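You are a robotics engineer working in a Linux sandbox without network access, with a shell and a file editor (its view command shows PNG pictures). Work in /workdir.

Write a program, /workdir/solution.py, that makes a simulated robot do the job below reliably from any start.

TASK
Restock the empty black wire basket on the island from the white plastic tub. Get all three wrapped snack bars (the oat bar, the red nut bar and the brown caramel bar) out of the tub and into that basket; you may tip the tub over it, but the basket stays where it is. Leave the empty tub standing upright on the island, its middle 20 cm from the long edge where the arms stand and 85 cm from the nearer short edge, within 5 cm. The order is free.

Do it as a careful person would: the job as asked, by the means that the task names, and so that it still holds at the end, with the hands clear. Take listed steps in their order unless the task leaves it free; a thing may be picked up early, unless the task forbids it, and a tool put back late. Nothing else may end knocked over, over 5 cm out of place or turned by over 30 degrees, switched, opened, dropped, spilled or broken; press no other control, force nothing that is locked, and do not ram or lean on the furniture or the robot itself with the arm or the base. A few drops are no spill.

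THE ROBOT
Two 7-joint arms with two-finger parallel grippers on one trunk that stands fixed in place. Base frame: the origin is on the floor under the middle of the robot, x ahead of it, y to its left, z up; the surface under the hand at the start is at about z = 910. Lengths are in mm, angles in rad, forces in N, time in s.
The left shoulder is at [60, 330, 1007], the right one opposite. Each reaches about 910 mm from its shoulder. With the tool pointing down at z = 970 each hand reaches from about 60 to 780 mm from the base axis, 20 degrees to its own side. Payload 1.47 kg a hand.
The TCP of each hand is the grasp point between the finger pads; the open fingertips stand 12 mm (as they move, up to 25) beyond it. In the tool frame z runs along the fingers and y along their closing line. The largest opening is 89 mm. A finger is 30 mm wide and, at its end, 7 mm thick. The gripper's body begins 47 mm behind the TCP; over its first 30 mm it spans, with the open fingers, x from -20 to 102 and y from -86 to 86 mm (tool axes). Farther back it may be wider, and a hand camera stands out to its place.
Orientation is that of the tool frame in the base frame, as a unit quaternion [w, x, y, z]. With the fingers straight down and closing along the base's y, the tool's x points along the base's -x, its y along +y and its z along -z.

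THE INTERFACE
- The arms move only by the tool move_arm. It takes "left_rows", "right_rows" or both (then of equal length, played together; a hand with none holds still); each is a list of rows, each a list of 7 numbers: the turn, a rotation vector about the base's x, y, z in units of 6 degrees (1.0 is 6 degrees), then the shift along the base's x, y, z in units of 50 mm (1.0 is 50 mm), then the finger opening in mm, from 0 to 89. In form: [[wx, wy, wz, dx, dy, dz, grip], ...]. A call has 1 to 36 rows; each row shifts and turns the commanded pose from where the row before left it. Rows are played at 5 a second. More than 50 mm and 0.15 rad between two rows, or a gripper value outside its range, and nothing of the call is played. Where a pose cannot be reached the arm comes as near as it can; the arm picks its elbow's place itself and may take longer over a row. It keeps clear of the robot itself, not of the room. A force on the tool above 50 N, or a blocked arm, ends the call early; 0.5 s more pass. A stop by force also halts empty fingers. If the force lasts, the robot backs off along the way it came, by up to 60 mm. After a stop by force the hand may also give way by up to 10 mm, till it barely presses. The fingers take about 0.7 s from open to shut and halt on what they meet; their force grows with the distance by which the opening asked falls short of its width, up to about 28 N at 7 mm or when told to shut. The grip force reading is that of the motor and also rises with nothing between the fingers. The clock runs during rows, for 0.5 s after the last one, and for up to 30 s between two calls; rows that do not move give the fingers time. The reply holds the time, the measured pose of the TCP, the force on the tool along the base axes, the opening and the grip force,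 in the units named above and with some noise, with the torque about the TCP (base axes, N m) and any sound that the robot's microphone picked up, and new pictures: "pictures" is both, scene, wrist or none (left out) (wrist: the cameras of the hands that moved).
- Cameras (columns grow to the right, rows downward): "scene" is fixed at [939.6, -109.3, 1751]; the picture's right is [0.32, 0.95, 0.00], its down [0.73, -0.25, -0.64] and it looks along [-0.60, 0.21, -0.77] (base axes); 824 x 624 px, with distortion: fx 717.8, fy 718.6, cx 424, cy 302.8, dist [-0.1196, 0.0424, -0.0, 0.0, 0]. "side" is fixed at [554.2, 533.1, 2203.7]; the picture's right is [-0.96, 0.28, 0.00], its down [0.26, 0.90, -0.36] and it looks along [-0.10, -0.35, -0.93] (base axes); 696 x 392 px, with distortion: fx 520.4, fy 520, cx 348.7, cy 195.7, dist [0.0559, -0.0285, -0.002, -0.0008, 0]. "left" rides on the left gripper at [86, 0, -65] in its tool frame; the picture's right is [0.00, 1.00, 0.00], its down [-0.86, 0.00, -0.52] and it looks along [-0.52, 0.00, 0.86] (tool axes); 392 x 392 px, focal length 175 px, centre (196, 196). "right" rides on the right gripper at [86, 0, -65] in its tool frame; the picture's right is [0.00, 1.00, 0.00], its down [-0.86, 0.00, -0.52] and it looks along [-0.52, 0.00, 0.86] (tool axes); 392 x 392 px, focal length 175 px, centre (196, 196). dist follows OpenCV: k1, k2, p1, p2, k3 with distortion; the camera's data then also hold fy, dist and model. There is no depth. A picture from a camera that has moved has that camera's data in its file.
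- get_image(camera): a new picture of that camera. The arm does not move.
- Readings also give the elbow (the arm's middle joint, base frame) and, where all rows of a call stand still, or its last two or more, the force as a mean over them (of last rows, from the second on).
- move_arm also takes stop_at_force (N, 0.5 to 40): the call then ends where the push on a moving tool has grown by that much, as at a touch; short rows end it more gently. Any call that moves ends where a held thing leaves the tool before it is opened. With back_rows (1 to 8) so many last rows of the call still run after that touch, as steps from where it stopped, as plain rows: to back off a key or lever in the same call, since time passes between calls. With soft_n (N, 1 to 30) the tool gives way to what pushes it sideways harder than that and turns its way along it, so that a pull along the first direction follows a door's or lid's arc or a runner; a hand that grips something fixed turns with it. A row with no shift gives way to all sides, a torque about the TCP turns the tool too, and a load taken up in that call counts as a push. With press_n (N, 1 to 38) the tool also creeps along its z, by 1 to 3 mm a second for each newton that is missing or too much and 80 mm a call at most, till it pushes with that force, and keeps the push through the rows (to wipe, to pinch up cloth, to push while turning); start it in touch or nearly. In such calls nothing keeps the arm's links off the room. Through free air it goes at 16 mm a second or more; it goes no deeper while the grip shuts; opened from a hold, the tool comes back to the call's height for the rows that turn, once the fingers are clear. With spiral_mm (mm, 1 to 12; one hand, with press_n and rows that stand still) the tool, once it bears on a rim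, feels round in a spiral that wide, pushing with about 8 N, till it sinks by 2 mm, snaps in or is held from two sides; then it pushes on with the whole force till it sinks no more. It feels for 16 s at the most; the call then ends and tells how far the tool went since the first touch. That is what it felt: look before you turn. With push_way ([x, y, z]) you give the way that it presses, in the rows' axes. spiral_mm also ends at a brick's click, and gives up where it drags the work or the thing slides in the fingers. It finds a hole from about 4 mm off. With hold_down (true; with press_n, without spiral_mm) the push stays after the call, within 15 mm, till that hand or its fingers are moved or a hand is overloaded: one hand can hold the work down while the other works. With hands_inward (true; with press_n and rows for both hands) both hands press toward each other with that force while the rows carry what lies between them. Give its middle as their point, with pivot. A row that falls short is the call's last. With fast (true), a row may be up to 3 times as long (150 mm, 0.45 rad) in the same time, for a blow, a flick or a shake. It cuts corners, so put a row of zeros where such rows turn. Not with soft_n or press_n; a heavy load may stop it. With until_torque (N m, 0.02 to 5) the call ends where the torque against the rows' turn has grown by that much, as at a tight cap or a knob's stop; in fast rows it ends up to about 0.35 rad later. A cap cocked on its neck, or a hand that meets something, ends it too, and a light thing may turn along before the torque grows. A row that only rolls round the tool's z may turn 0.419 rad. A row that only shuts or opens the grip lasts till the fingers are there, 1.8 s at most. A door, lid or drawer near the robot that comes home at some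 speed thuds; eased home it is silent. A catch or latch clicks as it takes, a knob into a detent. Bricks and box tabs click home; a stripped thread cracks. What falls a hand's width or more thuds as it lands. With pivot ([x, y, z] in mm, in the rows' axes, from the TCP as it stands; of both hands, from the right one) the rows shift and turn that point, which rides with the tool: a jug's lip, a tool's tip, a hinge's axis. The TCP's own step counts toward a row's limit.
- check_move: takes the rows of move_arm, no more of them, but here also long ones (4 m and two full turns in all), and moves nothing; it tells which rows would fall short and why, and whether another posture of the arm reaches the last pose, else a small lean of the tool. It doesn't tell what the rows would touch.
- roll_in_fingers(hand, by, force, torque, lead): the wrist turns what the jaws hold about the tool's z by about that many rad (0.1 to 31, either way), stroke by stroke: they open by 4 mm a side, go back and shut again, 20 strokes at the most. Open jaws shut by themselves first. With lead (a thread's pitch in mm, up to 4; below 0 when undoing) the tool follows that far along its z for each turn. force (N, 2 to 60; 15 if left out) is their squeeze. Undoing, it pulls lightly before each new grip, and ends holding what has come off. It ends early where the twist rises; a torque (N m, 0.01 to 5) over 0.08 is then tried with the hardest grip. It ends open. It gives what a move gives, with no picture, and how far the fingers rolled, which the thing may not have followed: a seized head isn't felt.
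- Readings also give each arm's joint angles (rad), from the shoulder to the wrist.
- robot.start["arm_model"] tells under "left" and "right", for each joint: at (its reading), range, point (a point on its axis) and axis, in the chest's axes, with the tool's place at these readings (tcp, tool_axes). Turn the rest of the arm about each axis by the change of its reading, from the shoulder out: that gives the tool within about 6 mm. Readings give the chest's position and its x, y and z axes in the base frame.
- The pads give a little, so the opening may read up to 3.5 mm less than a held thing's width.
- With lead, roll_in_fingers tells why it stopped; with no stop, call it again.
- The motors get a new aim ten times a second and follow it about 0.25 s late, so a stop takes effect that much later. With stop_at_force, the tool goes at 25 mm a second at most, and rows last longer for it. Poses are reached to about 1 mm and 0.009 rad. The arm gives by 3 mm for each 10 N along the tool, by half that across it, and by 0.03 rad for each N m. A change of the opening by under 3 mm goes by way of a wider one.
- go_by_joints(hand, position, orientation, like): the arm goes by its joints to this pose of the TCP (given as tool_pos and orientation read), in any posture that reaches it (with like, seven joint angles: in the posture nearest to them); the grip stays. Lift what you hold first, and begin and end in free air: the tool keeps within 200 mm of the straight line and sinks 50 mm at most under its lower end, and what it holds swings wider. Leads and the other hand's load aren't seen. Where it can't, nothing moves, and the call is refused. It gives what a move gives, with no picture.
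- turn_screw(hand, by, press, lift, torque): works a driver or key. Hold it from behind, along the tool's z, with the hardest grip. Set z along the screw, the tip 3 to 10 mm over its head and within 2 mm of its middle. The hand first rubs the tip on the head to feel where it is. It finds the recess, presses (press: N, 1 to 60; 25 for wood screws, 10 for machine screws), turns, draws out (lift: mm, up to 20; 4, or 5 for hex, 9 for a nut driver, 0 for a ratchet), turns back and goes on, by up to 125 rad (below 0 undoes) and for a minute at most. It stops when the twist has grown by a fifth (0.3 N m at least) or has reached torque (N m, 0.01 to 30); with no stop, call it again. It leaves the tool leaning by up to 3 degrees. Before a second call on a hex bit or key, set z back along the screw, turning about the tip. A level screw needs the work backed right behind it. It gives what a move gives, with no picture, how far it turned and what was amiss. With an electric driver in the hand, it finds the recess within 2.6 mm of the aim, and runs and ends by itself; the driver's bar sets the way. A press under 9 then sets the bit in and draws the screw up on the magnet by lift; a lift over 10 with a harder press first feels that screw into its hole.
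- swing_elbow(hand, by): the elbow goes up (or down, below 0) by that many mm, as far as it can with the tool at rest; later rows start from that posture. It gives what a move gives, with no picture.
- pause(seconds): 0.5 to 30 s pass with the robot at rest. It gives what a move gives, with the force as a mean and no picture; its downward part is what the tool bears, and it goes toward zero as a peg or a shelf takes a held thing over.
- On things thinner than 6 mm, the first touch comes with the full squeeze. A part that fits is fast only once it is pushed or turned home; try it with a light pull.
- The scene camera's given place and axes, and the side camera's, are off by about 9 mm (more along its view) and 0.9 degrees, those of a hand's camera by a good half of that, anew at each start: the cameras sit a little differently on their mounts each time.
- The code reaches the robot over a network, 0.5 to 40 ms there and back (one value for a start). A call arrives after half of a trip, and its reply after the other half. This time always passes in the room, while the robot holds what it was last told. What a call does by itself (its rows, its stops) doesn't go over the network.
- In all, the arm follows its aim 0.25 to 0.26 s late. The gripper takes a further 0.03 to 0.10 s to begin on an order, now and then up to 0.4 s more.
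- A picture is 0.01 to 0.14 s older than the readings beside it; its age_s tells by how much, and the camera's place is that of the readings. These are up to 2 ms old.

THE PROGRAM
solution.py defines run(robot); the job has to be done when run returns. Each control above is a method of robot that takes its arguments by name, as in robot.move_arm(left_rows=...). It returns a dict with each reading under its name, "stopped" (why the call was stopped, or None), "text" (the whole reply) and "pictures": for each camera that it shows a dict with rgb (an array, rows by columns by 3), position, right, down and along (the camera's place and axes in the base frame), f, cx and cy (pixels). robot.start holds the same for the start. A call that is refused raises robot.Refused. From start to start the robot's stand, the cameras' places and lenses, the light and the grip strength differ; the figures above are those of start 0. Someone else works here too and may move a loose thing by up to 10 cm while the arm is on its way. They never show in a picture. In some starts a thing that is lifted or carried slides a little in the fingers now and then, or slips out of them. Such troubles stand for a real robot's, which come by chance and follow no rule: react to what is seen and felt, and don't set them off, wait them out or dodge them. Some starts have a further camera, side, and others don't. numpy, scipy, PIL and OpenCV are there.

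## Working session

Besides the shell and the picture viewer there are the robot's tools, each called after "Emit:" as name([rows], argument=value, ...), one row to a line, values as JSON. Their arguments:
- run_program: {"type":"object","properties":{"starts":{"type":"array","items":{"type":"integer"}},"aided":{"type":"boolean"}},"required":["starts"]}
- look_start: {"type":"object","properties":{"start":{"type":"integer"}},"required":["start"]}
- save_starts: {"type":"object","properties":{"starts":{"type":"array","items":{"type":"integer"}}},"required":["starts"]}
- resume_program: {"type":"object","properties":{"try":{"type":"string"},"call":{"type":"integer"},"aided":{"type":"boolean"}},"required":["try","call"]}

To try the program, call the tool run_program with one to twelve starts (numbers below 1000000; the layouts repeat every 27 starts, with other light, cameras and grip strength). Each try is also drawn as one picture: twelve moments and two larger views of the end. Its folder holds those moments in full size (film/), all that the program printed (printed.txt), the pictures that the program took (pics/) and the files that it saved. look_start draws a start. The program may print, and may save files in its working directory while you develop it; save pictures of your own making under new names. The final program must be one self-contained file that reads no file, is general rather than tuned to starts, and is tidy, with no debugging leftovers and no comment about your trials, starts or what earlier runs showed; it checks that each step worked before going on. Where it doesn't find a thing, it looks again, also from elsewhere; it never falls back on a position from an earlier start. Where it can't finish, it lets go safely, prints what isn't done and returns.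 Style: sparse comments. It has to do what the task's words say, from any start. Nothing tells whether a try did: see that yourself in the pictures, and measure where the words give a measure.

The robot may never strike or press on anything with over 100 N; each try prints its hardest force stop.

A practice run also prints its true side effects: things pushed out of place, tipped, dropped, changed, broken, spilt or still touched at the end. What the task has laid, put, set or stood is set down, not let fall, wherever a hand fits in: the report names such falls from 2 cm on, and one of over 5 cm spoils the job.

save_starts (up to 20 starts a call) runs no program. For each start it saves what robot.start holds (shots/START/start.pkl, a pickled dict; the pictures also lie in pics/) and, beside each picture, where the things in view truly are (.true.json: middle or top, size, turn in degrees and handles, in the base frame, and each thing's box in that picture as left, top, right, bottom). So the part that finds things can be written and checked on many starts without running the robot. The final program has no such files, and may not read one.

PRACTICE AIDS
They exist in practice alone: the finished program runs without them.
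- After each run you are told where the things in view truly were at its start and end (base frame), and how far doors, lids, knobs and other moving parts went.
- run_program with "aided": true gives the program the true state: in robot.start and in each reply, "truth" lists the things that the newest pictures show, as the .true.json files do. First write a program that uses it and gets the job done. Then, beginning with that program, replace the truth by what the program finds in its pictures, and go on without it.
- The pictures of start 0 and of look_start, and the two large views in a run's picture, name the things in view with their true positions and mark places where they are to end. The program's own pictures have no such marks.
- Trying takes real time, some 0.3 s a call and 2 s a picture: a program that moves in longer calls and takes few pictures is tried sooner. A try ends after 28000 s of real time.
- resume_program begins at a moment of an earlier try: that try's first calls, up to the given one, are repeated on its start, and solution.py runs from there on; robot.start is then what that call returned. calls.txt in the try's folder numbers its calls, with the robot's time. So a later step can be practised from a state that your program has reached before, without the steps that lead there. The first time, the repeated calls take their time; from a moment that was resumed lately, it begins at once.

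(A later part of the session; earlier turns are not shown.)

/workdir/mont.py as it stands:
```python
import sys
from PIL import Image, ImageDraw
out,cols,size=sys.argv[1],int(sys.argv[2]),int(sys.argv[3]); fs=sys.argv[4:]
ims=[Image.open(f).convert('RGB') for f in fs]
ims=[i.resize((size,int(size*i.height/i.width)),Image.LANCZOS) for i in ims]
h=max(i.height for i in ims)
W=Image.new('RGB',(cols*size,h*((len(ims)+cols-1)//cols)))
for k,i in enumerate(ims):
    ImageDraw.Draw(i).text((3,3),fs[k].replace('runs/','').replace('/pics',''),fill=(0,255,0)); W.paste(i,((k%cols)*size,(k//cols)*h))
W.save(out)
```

```bash
cd /workdir; ls; ls dev runs; cat dev/p0_head.py; cat dev/p1_vision.py
```

```text
dev
mont.py
pics
runs
shots
solution.py
start0
tab.py
dev:
base.py
camfing.pkl
camtrue.pkl
chk.py
e1.py
e2.py
e3.py
e4.py
p0_head.py
p1_vision.py
t1.py
t2.py
t3.py
t4.py
t5.py
t6.py
util.py

runs:
003_start0
004_start0
004_start1
005_start1
005_start10
005_start2
005_start3
005_start4
005_start5
005_start6
005_start7
005_start8
005_start9
006_start11
006_start12
006_start13
006_start14
006_start15
006_start16
006_start17
006_start18
006_start19
006_start20
006_start21
006_start22
"""Tips the snack bars from the tub into the wire basket and stands the empty tub at its place."""
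import itertools

import cv2
import numpy as np
from scipy.spatial.transform import Rotation

TABLE = 910.0
TUB = np.array([200.0, 150.0, 85.0])
BASKET = np.array([260.0, 220.0, 90.0])
BAR = np.array([125.0, 34.0, 21.0])
DRAFT = 5.0
FROM_LONG_EDGE, FROM_SHORT_EDGE = 200.0, 850.0
RNG = np.random.default_rng(0)


# ---------------------------------------------------------------- geometry (4x4 poses, mm, degrees)

def twist(d):
    """Poses from rows of [shift, rotation vector]."""
    d = np.asarray(d, float)
    out = np.zeros(d.shape[:-1] + (4, 4))
    out[..., :3, :3] = Rotation.from_rotvec(np.radians(d[..., 3:])).as_matrix()
    out[..., :3, 3] = d[..., :3]
    out[..., 3, 3] = 1
    return out


def shift(x, y, z):
    return twist([x, y, z, 0, 0, 0])


def turn(axis, angle):
    return twist([0, 0, 0] + [angle * (a == axis) for a in "xyz"])


def standing(x, y, yaw, lift=0.0):
    return twist([x, y, TABLE + lift, 0, 0, yaw])


def inv(pose):
    return np.linalg.inv(pose)


def place(pose, points):
    return np.asarray(points) @ np.swapaxes(pose[..., :3, :3], -1, -2) + (
        pose[..., None, :3, 3] if np.ndim(points) > 1 else pose[..., :3, 3])


def yaw_of(pose):
    return np.degrees(np.arctan2(pose[1, 0], pose[0, 0]))


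def tilt_of(pose):
    return np.degrees(np.arccos(np.clip(pose[2, 2], -1, 1)))


def wrap(angle, period=360.0):
    return (angle + period / 2) % period - period / 2


def gap(a, b):
    """Distance and angle between two poses."""
    angle = Rotation.from_matrix(a[:3, :3].T @ b[:3, :3]).magnitude()
    return np.linalg.norm(a[:3, 3] - b[:3, 3]), np.degrees(angle)


def between(a, b, count):
    """Poses along the straight way from a (left out) to b."""
    spin = Rotation.from_matrix(b[:3, :3] @ a[:3, :3].T).as_rotvec(degrees=True)
    part = np.arange(1, count + 1)[:, None] / count
    out = twist(part * np.r_[0, 0, 0, spin]) @ a
    out[:, :3, 3] = a[:3, 3] + part * (b[:3, 3] - a[:3, 3])
    return out


def ring(length, width, radius, z, step):
    """Points, tangents and outward normals round a rounded rectangle."""
    points, normals = [], []
    for k in range(4):
        n = np.array([np.cos(k * np.pi / 2), np.sin(k * np.pi / 2), 0]).round()
        t = np.array([-n[1], n[0], 0])
        out, along = (length / 2, width / 2) if k % 2 == 0 else (width / 2, length / 2)
        count = int(np.ceil(2 * (along - radius) / step))
        for s in (np.arange(count) + 0.5) / count * 2 - 1:
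            points.append(n * out + t * s * (along - radius))
            normals.append(n)
        count = int(np.ceil(2 * radius / step))
        for a in (np.arange(count) + 0.5) / count * np.pi / 2:
            normals.append(n * np.cos(a) + t * np.sin(a))
            points.append(n * (out - radius) + t * (along - radius) + radius * normals[-1])
    normals = np.array(normals)
    return np.array(points) + [0, 0, z], np.cross([0, 0, 1], normals), normals


def grid(*axes):
    return np.array(list(itertools.product(*axes)), float)


# ---------------------------------------------------------------- pictures

def blur(image, sigma):
    return cv2.GaussianBlur(image, (0, 0), sigma)


def sample(image, u, v):
    return cv2.remap(image, u.astype(np.float32), v.astype(np.float32), cv2.INTER_LINEAR)


class View:
    """A picture with its camera, its oriented edges and its pale and dark regions."""

    def __init__(self, picture, error, tool=None, opening=0.0):
        self.rgb = np.asarray(picture["rgb"], np.float32)[..., :3]
        self.axes = np.array([picture[k] for k in ("right", "down", "along")], float)
        self.eye = np.array(picture["position"], float) + np.asarray(error) @ self.axes
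        self.focal = np.array([picture["f"], picture.get("fy", picture["f"])], float)
        self.centre = np.array([picture["cx"], picture["cy"]], float) - 0.5
        self.dist = picture.get("dist")
        self.free = np.ones(self.rgb.shape[:2], np.float32)
        if tool is not None:
            self._hide_hand(tool, opening)
        soft = blur(self.rgb, 0.7)
        lit = soft[self.free > 0]
        level = lit.mean(1)
        low, high = np.percentile(level, [72, 92])
        self.white = np.median(lit[(level >= low) & (level <= high)], 0)
        self.tone = soft / np.maximum(self.white, 1)
        self.thin = self._thin_edges()
        self.maps = {}

    def _hide_hand(self, tool, opening):
        hidden = [grid([-45, 30], [-70, 70], [-62, -40])]
        for side in (-1, 1):
            inner = opening / 2
            tip = grid([-19, 19], [inner - 5, inner + 13], [30 - opening * 0.14])
            root = grid([-22, 22], [inner - 5, inner + 32], [-18])
            links = grid([-22, 22], [0, inner + 55], [-55])
            hidden += [np.r_[tip, root] * [1, side, 1], np.r_[root, links] * [1, side, 1]]
        for corners in hidden:
            u, v, _ = self.project(place(tool, corners))
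            cv2.fillConvexPoly(self.free, cv2.convexHull(np.c_[u, v].astype(np.int32)), 0)

    def _thin_edges(self):
        light = np.log(self.tone.mean(2) + 0.15)
        tint = blur(np.log((self.tone[..., 2] + 0.2) / (self.tone[..., 0] + 0.2)), 0.9) * 2.5
        slopes = [cv2.Sobel(c, cv2.CV_32F, 1, 0) / 8 + 1j * cv2.Sobel(c, cv2.CV_32F, 0, 1) / 8
                  for c in (light, tint)]
        double = sum(g * g for g in slopes)
        size = np.sqrt(np.abs(double)).astype(np.float32)
        across = np.exp(0.5j * np.angle(double))
        v, u = np.indices(size.shape)
        crest = size >= np.maximum(sample(size, u + across.real, v + across.imag),
                                   sample(size, u - across.real, v - across.imag))
        floor = max(0.018, 4 * np.percentile(size, 35))
        field = crest * self.free * size ** 2 / (size ** 2 + floor ** 2) * across ** 2
        return np.dstack([field.real, field.imag]).astype(np.float32)

    def features(self, sigma):
        if sigma not in self.maps:
            edges = blur(self.thin, sigma) * np.float32(sigma * 2.5)
            edges /= np.maximum(1, np.linalg.norm(edges, axis=2, keepdims=True)) ** 0.7
            shade = np.clip((self.tone.min(2) - 0.42) / 0.2, -1, 1)
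            self.maps[sigma] = np.dstack([edges, blur(shade, 0.5 * sigma) * self.free, self.free])
        return self.maps[sigma]

    def project(self, points):
        local = (points - self.eye).astype(np.float32) @ self.axes.T.astype(np.float32)
        depth = np.maximum(local[..., 2], 5)
        x, y = local[..., 0] / depth, local[..., 1] / depth
        if self.dist is not None:
            k1, k2, p1, p2, k3 = (float(k) for k in self.dist)
            x, y = np.clip(x, -1.2, 1.2), np.clip(y, -1.2, 1.2)
            r = x * x + y * y
            grow = 1 + r * (k1 + r * (k2 + r * k3))
            x, y = (x * grow + 2 * p1 * x * y + p2 * (r + 2 * x * x),
                    y * grow + 2 * p2 * x * y + p1 * (r + 2 * y * y))
        u = np.where(local[..., 2] > 5, x * float(self.focal[0]) + float(self.centre[0]), -1e4)
        return u, y * float(self.focal[1]) + float(self.centre[1]), depth


# ---------------------------------------------------------------- shapes and their fit

class Shape:
    """Edge points with tangents, and patches that look pale (1) or dark (-1)."""

    def __init__(self, points, tangents, patches, shades):
        self.points, self.tangents = points, tangents
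        self.patches, self.shades = patches, np.asarray(shades, np.float32)

    def weights(self, eyes):
        return np.ones((len(eyes), len(self.points)))

    def match(self, view, poses, slack, shaded=True):
        """For each pose: how well the part in view fits, and how large a part that is."""
        if len(poses) > 4000:
            parts = [self.match(view, poses[i:i + 4000], slack, shaded) for i in range(0, len(poses), 4000)]
            return np.concatenate(parts, 1)
        distance = np.linalg.norm(poses[:, :3, 3].mean(0) + [0, 0, 50] - view.eye)
        maps = view.features(2 ** int(np.clip(np.round(np.log2(slack * view.focal[0] / distance)), 0, 4)))
        u, v, _ = view.project(place(poses, self.points))
        u2, v2, _ = view.project(place(poses, self.points + 2 * self.tangents))
        du, dv = u2 - u, v2 - v
        seen = sample(maps, u, v)
        along = (seen[..., 0] * (dv * dv - du * du) - seen[..., 1] * 2 * du * dv) / (du * du + dv * dv + 1e-3)
        eyes = np.einsum("mi,mij->mj", view.eye - poses[:, :3, 3], poses[:, :3, :3])
        weight = self.weights(eyes) * seen[..., 3]
        quality = (weight * np.maximum(along, -0.3)).sum(1) / (weight.sum(1) + 1e-3)
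        if shaded:
            seen = sample(maps, *view.project(place(poses, self.patches))[:2])
            agree = (seen[..., 2] * self.shades).sum(1) / (seen[..., 3].sum(1) + 1)
            quality += 0.4 * (agree - 0.8)
        return np.array([quality, weight.sum(1) / len(self.points)])

    def score(self, views, poses, slack, shaded=True):
        matches = (self.match(view, poses, slack, shaded) for view in views)
        return sum((quality - 0.15) * np.sqrt(part) for quality, part in matches)

    def quality(self, views, pose, shaded=True):
        quality, part = np.array([self.match(view, pose[None], 1.2, shaded)[:, 0] for view in views]).T
        return (quality * part).sum() / max(part.sum(), 0.2)


class TubShape(Shape):
    def __init__(self, step):
        outer = ring(TUB[0] + 3, TUB[1] + 1.5, 14, TUB[2], step)
        inner = ring(TUB[0] - 8, TUB[1] - 9.5, 8.5, TUB[2], step)
        foot = ring(TUB[0] - 21, TUB[1] - 21, 12, 0, step)
        posts = grid([-1, 1], [-1, 1], np.arange(10, 80, step))
        self.signs = posts[:, :2]
        inset = 13.5 - posts[:, 2:] * np.tan(np.radians(DRAFT))
        upright = np.c_[self.signs * (TUB[:2] / 2 - inset), posts[:, 2]]
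        slope = np.c_[self.signs * np.tan(np.radians(DRAFT)), np.ones(len(posts))]
        self.walls = outer[2], foot[2]
        self.rings = outer[0], inner[0], foot[0]
        band = ring(TUB[0] - 2.5, TUB[1] - 4, 11, TUB[2], 2 * step)[0]
        super().__init__(np.r_[outer[0], inner[0], foot[0], upright], np.r_[outer[1], inner[1], foot[1], slope],
                         band, np.ones(len(band)))

    def weights(self, eyes):
        above, below = eyes[:, 2:] > TUB[2], eyes[:, 2:] < 0
        rise = np.tan(np.radians(DRAFT)) * eyes[:, 2:]
        outer, inner, foot = self.rings
        faces_rim = eyes @ self.walls[0].T - (outer * self.walls[0]).sum(1) + 9 > rise
        faces_foot = eyes @ self.walls[1].T - (foot * self.walls[1]).sum(1) > rise
        faces = eyes[:, None, :2] * self.signs - (TUB[:2] / 2 - 9) > rise[..., None]
        return np.c_[above | faces_rim, above * np.ones(len(inner)), 0.5 * (below | faces_foot),
                     0.5 * (faces[..., 0] != faces[..., 1])]


def basket_shape(step):
    rings = [ring(257, 217, 12, 86, step), ring(248, 208, 12, 47, step), ring(242, 202, 12, 6, step)]
    floor = grid([-95, -45, 45, 95], [-78, -26, 26, 78], [5])
    return Shape(np.concatenate([r[0] for r in rings]), np.concatenate([r[1] for r in rings]),
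                 floor, -np.ones(len(floor)))


def corner_shape():
    """The island's corner: its short edge along x, its long edge along -y."""
    short, long = grid(np.arange(15, 420, 15), [0], [0]), grid([0], -np.arange(15, 900, 20), [0])
    inward = np.r_[np.tile([0, -14, 0], (len(short), 1)), np.tile([14, 0, 0], (len(long), 1))]
    points = np.r_[short, long]
    return Shape(points, np.abs(inward[:, [1, 0, 2]]) / 14, np.r_[points + inward, points - inward],
                 np.repeat([1, -1], len(points)))


def finger_shape():
    """The outline of the wide open fingers, as the hand's camera sees it."""
    lines = [((-14, 43.4, 11), (14, 43.4, 11), 8), ((15, 45, 12), (15, 49.5, 12), 6),
             ((-15, 43.4, 10), (-15, 43.4, -22), 8), ((15, 50, 11), (15, 50, 0), 6)]
    points = np.concatenate([np.linspace(a, b, n) for a, b, n in lines])
    tangents = np.concatenate([np.tile(np.abs(np.sign(np.subtract(b, a))), (n, 1)) for a, b, n in lines])
    pads = grid([-11, 0, 11], [-43.4, 43.4], [-15, -4, 7])
    return Shape(np.r_[points, points * [1, -1, 1]], np.r_[tangents, tangents], pads, -np.ones(len(pads)))


FINGER_SHAPE = finger_shape()
TUB_SHAPES = TubShape(30), TubShape(6)
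BASKET_SHAPES = basket_shape(40), basket_shape(12)
CORNER_SHAPES = (corner_shape(),) * 2
FLAT = np.array([1, 1, 0, 0, 0, 1.0])


def climb(score, spread, slacks, count=160):
    """Evolution search for the twist that scores best, from blurred edges to sharp ones."""
    live = np.flatnonzero(spread)
    mean, cover = np.zeros(len(live)), np.diag(np.asarray(spread, float)[live] ** 2)
    tried = np.zeros((count, 6))
    for slack in slacks:
        tried[:, live] = RNG.multivariate_normal(mean, cover, count)
        best = tried[np.argsort(-score(tried, slack))[:count // 8]][:, live]
        cover = 0.35 * cover + 0.65 * (best - mean).T @ (best - mean) / len(best)
        mean = best.mean(0)
    tried[0, live] = mean
    return tried[0]


def refine(shape, views, pose, spread, slacks=(6, 6, 4, 3, 2, 2, 1.2, 1.2, 1.2, 1.2)):
    pivot = shift(*place(pose, [0, 0, 60]))
    local = inv(pivot) @ pose
    step = climb(lambda d, slack: shape.score(views, pivot @ twist(d) @ local, slack), spread, slacks)
    return pivot @ twist(step) @ local


def best_of(shapes, views, guesses, spread, keep):
    """Refines the best few distinct guesses; gives the best pose and its quality."""
    order = np.argsort(-shapes[0].score(views, guesses, 8))[:40 * keep]
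    outlines = np.sort(place(guesses[order], grid([-90, 90], [-70, 70], [85])), 1)
    chosen = []
    for k, outline in enumerate(outlines):
        if len(chosen) < keep and all(np.abs(outline - outlines[c]).max() > 20 for c in chosen):
            chosen.append(k)
    rough = np.array([refine(shapes[0], views, guesses[order[k]], spread, (8, 8, 6, 4, 4, 3, 2, 2)) for k in chosen])
    rough = rough[np.argsort(-shapes[1].score(views, rough, 2))[:1 + keep // 10]]
    fine = np.array([refine(shapes[1], views, pose, spread / 2.5, (3, 3, 2, 2) + (1.2,) * 6) for pose in rough])
    pose = fine[np.argmax(shapes[1].score(views, fine, 1.2))]
    return pose, shapes[1].quality(views, pose)


def find_standing(shapes, views, middle, reach, yaws=range(0, 180, 10)):
    xs, ys = (np.arange(m - r, m + r + 1, 14) for m, r in zip(middle, reach))
    guesses = twist(grid(xs, ys, [TABLE], [0], [0], yaws))
    return best_of(shapes, views, guesses, FLAT * [7, 7, 0, 0, 0, 4], 4)


def camera_error(sights, spread, sharpest):
    """How far a camera is off its given place, in its own axes, from (view, shape, known pose) triples."""
    def score(d, slack):
        fit = sum(shape.score([view], twist(np.c_[-d[:, :3] @ view.axes, d[:, 3:]]) @ pose, slack)
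                  for view, shape, pose in sights)
        return fit - 0.005 * ((d[:, :3] / spread) ** 2).sum(1)
    slacks = sharpest * np.array([8, 6, 4, 4, 3, 2, 2, 1, 1, 1, 1, 1])
    tries = np.array([climb(score, np.r_[spread, 0, 0, 0], slacks, 320) for _ in range(3)])
    return tries[np.argmax(score(tries, sharpest)), :3]


def track_held(views, tool, grip):
    """The tub's pose in the tool frame; a pinched wall can only slide and turn between the pads."""
    def score(d, slack):
        return (TUB_SHAPES[1].score(views, tool @ twist(d) @ grip, slack, False)
                - 0.002 * ((d / [12, 1.5, 40, 1.2, 4, 1]) ** 2).sum(1))
    slacks = (3, 3, 2, 2, 1.2, 1.2, 0.6, 0.6, 0.6)
    starts = twist([[-0.35 * s, 0, s, 0, 0, 0] for s in range(0, 60, 3)])
    fits = TUB_SHAPES[1].score(views, tool @ starts @ grip, 2, False)
    tries = []
    for start in (starts[0], starts[np.argmax(fits)]):
        base = np.r_[start[:3, 3], 0, 0, 0]
        tries.append(base + climb(lambda d, slack: score(base + d, slack), [3, 1, 4, 0.7, 2, 0.5], slacks))
    grip = twist(tries[np.argmax(score(np.array(tries), 0.6))]) @ grip
    return grip, TUB_SHAPES[1].quality(views, tool @ grip, False)
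```

```bash
cd /workdir; cat dev/base.py; cat dev/e4.py; cat dev/util.py; cat dev/t6.py; cat dev/mont.py
```

```text
import numpy as np, cv2, pickle
from scipy.spatial.transform import Rotation as Rot

DOWN = Rot.from_quat([0, 1, 0, 0])
def rx(d): return Rot.from_euler('x', d, degrees=True)
def ry(d): return Rot.from_euler('y', d, degrees=True)
def rz(d): return Rot.from_euler('z', d, degrees=True)

class Rig:
    def __init__(s, robot):
        s.robot = robot; s.r = robot.start; s.grip = {'left': 89., 'right': 89.}; s.n = 0; s.log=[]
    def pose(s, h):
        q = s.r[h + '_orientation']
        return np.array(s.r[h + '_tool_pos'], float), Rot.from_quat([q[1], q[2], q[3], q[0]])
    def rows(s, h, way, step, turn):
        p, R = s.pose(h); out = []
        for q, Q in way:
            q = np.array(q, float); w = (Q * R.inv()).as_rotvec()
            n = int(max(1, np.ceil(np.linalg.norm(q - p) / step), np.ceil(np.linalg.norm(w) / turn)))
            out += [list(np.degrees(w) / 6 / n) + list((q - p) / 50 / n) + [s.grip[h]]] * n
            p, R = q, Q
        return [[float(x) for x in r] for r in out]
    def go(s, h, way, step=40, turn=.13, grip=None, pictures=None, tag='', **kw):
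        if grip is not None: s.grip[h] = grip
        rows = s.rows(h, way, step, turn)
        for i in range(0, len(rows), 36):
            k = dict(kw)
            if pictures and i + 36 >= len(rows): k['pictures'] = pictures
            s.r = s.robot.move_arm(**{h + '_rows': rows[i:i + 36]}, **k)
            if s.r['stopped']: break
        s.say(h, tag); return s.r
    def fingers(s, h, w, pictures=None):
        s.grip[h] = w
        k = {'pictures': pictures} if pictures else {}
        s.r = s.robot.move_arm(**{h + '_rows': [[0, 0, 0, 0, 0, 0, w]] * 3}, **k); s.say(h, 'grip'); return s.r
    def say(s, h, tag):
        r = s.r; s.log.append(r)
        print(tag, 't', r['time'], h, r[h + '_tool_pos'], 'F', r[h + '_ft_force'], 'T', r[h + '_wrist_torque'], 'w', r[h + '_gripper_width'], r[h + '_grasp_force'], 'q', np.round(r[h+'_joint angles'],2).tolist(), 'stop', r['stopped'], {k:v for k,v in r.items() if 'sound' in k})
    def things(s, name):
        return [t for t in s.r.get('truth', []) if t['name'] == name and 'centre' in t]
    def dump(s):
        pickle.dump(s.log, open('log.pkl', 'wb'))
OUT=[]
def tub(g):
    return g.things('white tub')[0]
def show(g, tag):
    print('   #', tag, [(t['name'][:3],[int(v) for v in t['centre']],int(t['yaw']),t['tilt']) for t in g.r.get('truth',[]) if 'centre' in t and t['name'] in ('white tub','snack bar','cookie basket')], [l for l in g.r['text'].split('\n') if 'sound' in l or 'hear' in l])
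def run(robot):
    import builtins
    f=open('log.txt','w'); real=builtins.print
    globals()['print']=lambda *a: real(*a,file=f,flush=True)
    try: main(robot)
    finally: real(*OUT)
def main(robot):
    g = Rig(robot); h='left'
    t = tub(g); c = np.array(t['centre'])
    g.go('right', [((300, -380, 1250), DOWN)])
    g.go(h, [((380,250,1230), rz(90)*DOWN),((470,320,1200), ry(-25)*rz(179)*DOWN)], pictures='both'); show(g,'turned')
    b = g.things('cookie basket'); b = np.array(b[0]['centre'])
    print(robot.check_move(left_rows=[[0,0,0,2,-12,-3,50],[0,0,0,0,-4,0,50]]))
    g.go(h, [((500,60,1170), ry(-25)*rz(179)*DOWN)], pictures='both'); show(g,'overtub')
    Rg = rx(5)*ry(-20)*rz(180)*DOWN
    pg = np.array([0,-96,58.])
    for k in range(3):
        t = tub(g); T = rz(t['yaw']-90 if t['yaw']>0 else t['yaw']+90); o = np.array([t['centre'][0],t['centre'][1],910.])
        g.go(h, [(o+T.apply(pg-80*Rg.apply([0,0,1])), T*Rg)], grip=50, pictures='both', tag='hover'); show(g,'hover')
        if np.linalg.norm(np.array(tub(g)['centre'][:2])-o[:2])<3: break
    if np.linalg.norm(o[:2]-c[:2])>5: OUT.append(f'MOVED {o[:2]-c[:2]} yaw {t["yaw"]} k={k}')
    g.go(h, [(o+T.apply(pg), T*Rg)], step=15, tag='down')
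    g.fingers(h, 0, pictures='both'); show(g,'shut')
    def at(F, th):
        T = rx(-th); o = np.array(F)-T.apply([0,92,0]); return o+T.apply(pg), T*Rg
    def flat(x,y,z,yaw): return np.array([x,y,910+z])+rz(yaw).apply(pg), rz(yaw)*Rg
    B = np.array([b[0],b[1],910.]); G=(b[0]-30,b[1]-510)
    seq = [('lift',[(o+T.apply(pg)+[0,0,40], T*Rg)]), ('lift2',[flat(b[0]-40,b[1]-270,145,0)]), ('over',[at(B+[0,0,145],0)]), ('t60',[at(B+[0,-20,110],30),at(B+[0,-45,45],60)]),
      ('t112',[at(B+[0,-70,20],85),at(B+[0,-70,38],100),at(B+[0,-70,56],112)]), ('up2',[at(B+[0,-90,100],112),at(B+[0,-90,150],112)]),('back',[at(B+[0,0,140],45),at(B+[0,0,145],0)]),('away',[flat(G[0],b[1]-290,145,-45)]),('goal',[flat(*G,55,-90)]),('low',[flat(*G,20,-90)])]
    last=None
    for tag,w in seq:
        g.go(h, w, step=20, turn=.07, pictures='both', tag=tag); show(g,tag)
        p,R=g.pose(h); err=np.linalg.norm(p-w[-1][0])
        rel=np.round(R.inv().apply(np.array(tub(g)['centre'])-p)) if g.things('white tub') else None
        print('      err', np.round(err), 'rel', rel)
        if g.r['stopped'] or g.r[h+'_gripper_width']<1 or err>15:
            OUT.append(f"LOST {tag} t={g.r['time']} {g.r['stopped']} w={g.r[h+'_gripper_width']} err={err:.0f}")
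            print('LOST', g.r['text'][-600:]); g.r = robot.pause(seconds=1); g.fingers(h,0,pictures='both'); show(g,'lost'); g.dump(); return
        if last is None or np.abs(rel-last).max()>2.5: OUT.append(f'{tag}{rel}')
        last=rel
    g.go(h, [flat(*G,-10,-90)], step=5, stop_at_force=3)
    g.fingers(h, 50)
    p,R=g.pose(h)
    g.go(h, [(p-100*R.apply([0,0,1]), R)], pictures='both'); show(g,'end')
    g.go(h, [((500,150,1180), ry(-25)*rz(179)*DOWN)], pictures='both'); show(g,'end2')
    g.dump()
import pickle,sys,time,json,glob
for f in sorted(glob.glob('/workdir/dev/p[0-9]_*.py')): exec(compile(open(f).read(),f,'exec'))
np.set_printoptions(precision=2,suppress=True,linewidth=200)
def toolpose(r,h):
    q=r[h+'_orientation']; T=np.eye(4); T[:3,:3]=Rotation.from_quat([q[1],q[2],q[3],q[0]]).as_matrix(); T[:3,3]=r[h+'_tool_pos']; return T
def mkview(r,c,e=(0,0,0),hide=True):
    return View(r['pictures'][c], e, toolpose(r,c), r[c+'_gripper_width']) if hide and c in('left','right') else View(r['pictures'][c],e)
def truth(r,name):
    t=[t for t in r['truth'] if t['name']==name and 'centre' in t]; return t[0] if t else None
def draw(view,items,S=2,mask=True):
    im=view.rgb[...,::-1].copy()
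    if mask: im[...,0]+= (1-view.free)*60
    im=cv2.resize(np.clip(im,0,255).astype(np.uint8),None,fx=S,fy=S,interpolation=cv2.INTER_CUBIC)
    for shape,pose in items:
        u,v,_=view.project(place(pose,shape.points)); w=shape.weights(place(inv(pose),view.eye)[None])[0]
        for a,b,c in zip(u,v,w):
            if c>0 and abs(a)<3000 and abs(b)<3000: cv2.circle(im,(int((a+.5)*S),int((b+.5)*S)),1,(0,255,0) if c>.7 else (255,255,0),-1)
    return im
def tile(ims,cols,name):
    h=max(i.shape[0] for i in ims); w=max(i.shape[1] for i in ims); W=np.zeros((h*((len(ims)+cols-1)//cols),w*cols,3),np.uint8)
    for k,i in enumerate(ims): W[k//cols*h:k//cols*h+i.shape[0],k%cols*w:k%cols*w+i.shape[1]]=i
    cv2.imwrite(name,W)
exec(open('/workdir/dev/util.py').read())
for run,s in [('005',s) for s in (2,7,9,10,4)]+[('006',s) for s in (13,15,17,18,20,21,22)]:
    L=pickle.load(open(f'runs/{run}_start{s}/log.pkl','rb'))
    t0=time.time()
    op=[r for r in L if 'left' in r['pictures'] and r['left_gripper_width']>85]
    e=camera_error([(mkview(r,'left',hide=False),FINGER_SHAPE,toolpose(r,'left')) for r in op],np.array([5,5,9.]),.6)
    held=[r for r in L if 'left' in r['pictures'] and 1<r['left_gripper_width']<6]
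    r=held[0]; tt=truth(r,'white tub')['centre']; T=standing(tt[0],tt[1],90); B=standing(tt[0]+1,tt[1]+280,90)
    v=mkview(op[0],'scene'); es=camera_error([(v,TUB_SHAPES[1],T),(v,BASKET_SHAPES[1],B)],np.array([15,15,15.]),1.5)
    G0=inv(toolpose(r,'left'))@T
    for mode in (0,1):
        G=G0; o=[]
        for r in held:
            tool=toolpose(r,'left'); vs=[mkview(r,'left',e)]+([mkview(r,'scene',es)] if mode else [])
            G,q=track_held(vs,tool,G)
            tr=truth(r,'white tub')
            if tr: o.append(f"{np.linalg.norm(place(tool@G,[0,0,42.5])-tr['centre']):.0f}/{tilt_of(tool@G)-tr['tilt']:.0f}/{q:.2f}")
        print(run,s,mode,*o, es.round() if mode else '',round(time.time()-t0,1))cat: dev/mont.py: No such file or directory
```

```bash
cd /workdir; cat mont.py; ls runs/006_start13 runs/006_start13/pics | head -80; nproc; free -g
```

```text
import sys
from PIL import Image, ImageDraw
out,cols,size=sys.argv[1],int(sys.argv[2]),int(sys.argv[3]); fs=sys.argv[4:]
ims=[Image.open(f).convert('RGB') for f in fs]
ims=[i.resize((size,int(size*i.height/i.width)),Image.LANCZOS) for i in ims]
h=max(i.height for i in ims)
W=Image.new('RGB',(cols*size,h*((len(ims)+cols-1)//cols)))
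for k,i in enumerate(ims):
    ImageDraw.Draw(i).text((3,3),fs[k].replace('runs/','').replace('/pics',''),fill=(0,255,0)); W.paste(i,((k%cols)*size,(k//cols)*h))
W.save(out)
runs/006_start13:
calls.txt
film
film.png
log.pkl
log.txt
pics
printed.txt
solution.py

runs/006_start13/pics:
000_left.json
000_left.png
000_right.json
000_right.png
000_scene.json
000_scene.png
000_side.json
000_side.png
002_left.json
002_left.png
002_scene.json
002_scene.png
004_left.json
004_left.png
004_scene.json
004_scene.png
005_left.json
005_left.png
005_scene.json
005_scene.png
007_left.json
007_left.png
007_scene.json
007_scene.png
008_left.json
008_left.png
008_scene.json
008_scene.png
009_left.json
009_left.png
009_scene.json
009_scene.png
010_left.json
010_left.png
010_scene.json
010_scene.png
011_left.json
011_left.png
011_scene.json
011_scene.png
012_left.json
012_left.png
012_scene.json
012_scene.png
013_left.json
013_left.png
013_scene.json
013_scene.png
014_left.json
014_left.png
014_scene.json
014_scene.png
015_left.json
015_left.png
015_scene.json
015_scene.png
016_left.json
016_left.png
016_scene.json
016_scene.png
017_left.json
017_left.png
017_scene.json
017_scene.png
020_left.json
020_left.png
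020_scene.json
020_scene.png
021_left.json
2
               total        used        free      shared  buff/cache   available
Mem:               3           0           3           0           0           3
Swap:              0           0           0
```

View /workdir/start0/pics/000_scene.png

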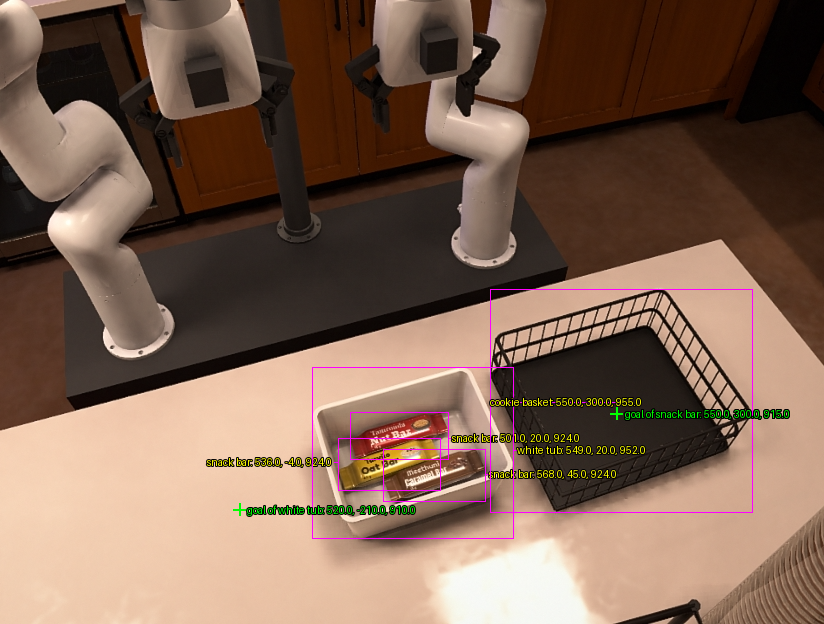

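```bash
cd /workdir; python3 mont.py /tmp/a.png 5 392 runs/006_start13/pics/0{02,04,05,07,08,09,10,11,12,13,14,15,16,17,20}_left.png; python3 mont.py /tmp/b.png 4 490 runs/006_start13/pics/0{02,04,07,09,10,11,12,13,14,15,17,21}_scene.png; cat runs/006_start13/calls.txt | head -30
```

```text
1 2.0 s move_arm
2 7.7 s move_arm
3 7.7 s check_move
4 9.7 s move_arm
5 12.4 s move_arm
6 14.9 s move_arm
7 16.4 s move_arm
8 17.4 s move_arm
9 19.1 s move_arm
10 21.6 s move_arm
11 25.4 s move_arm
12 28.7 s move_arm
13 30.5 s move_arm
14 36.9 s move_arm
15 39.9 s move_arm
16 42.8 s move_arm
17 43.8 s move_arm
18 45.6 s move_arm
19 47.1 s move_arm
20 48.2 s move_arm
21 51.3 s move_arm
```

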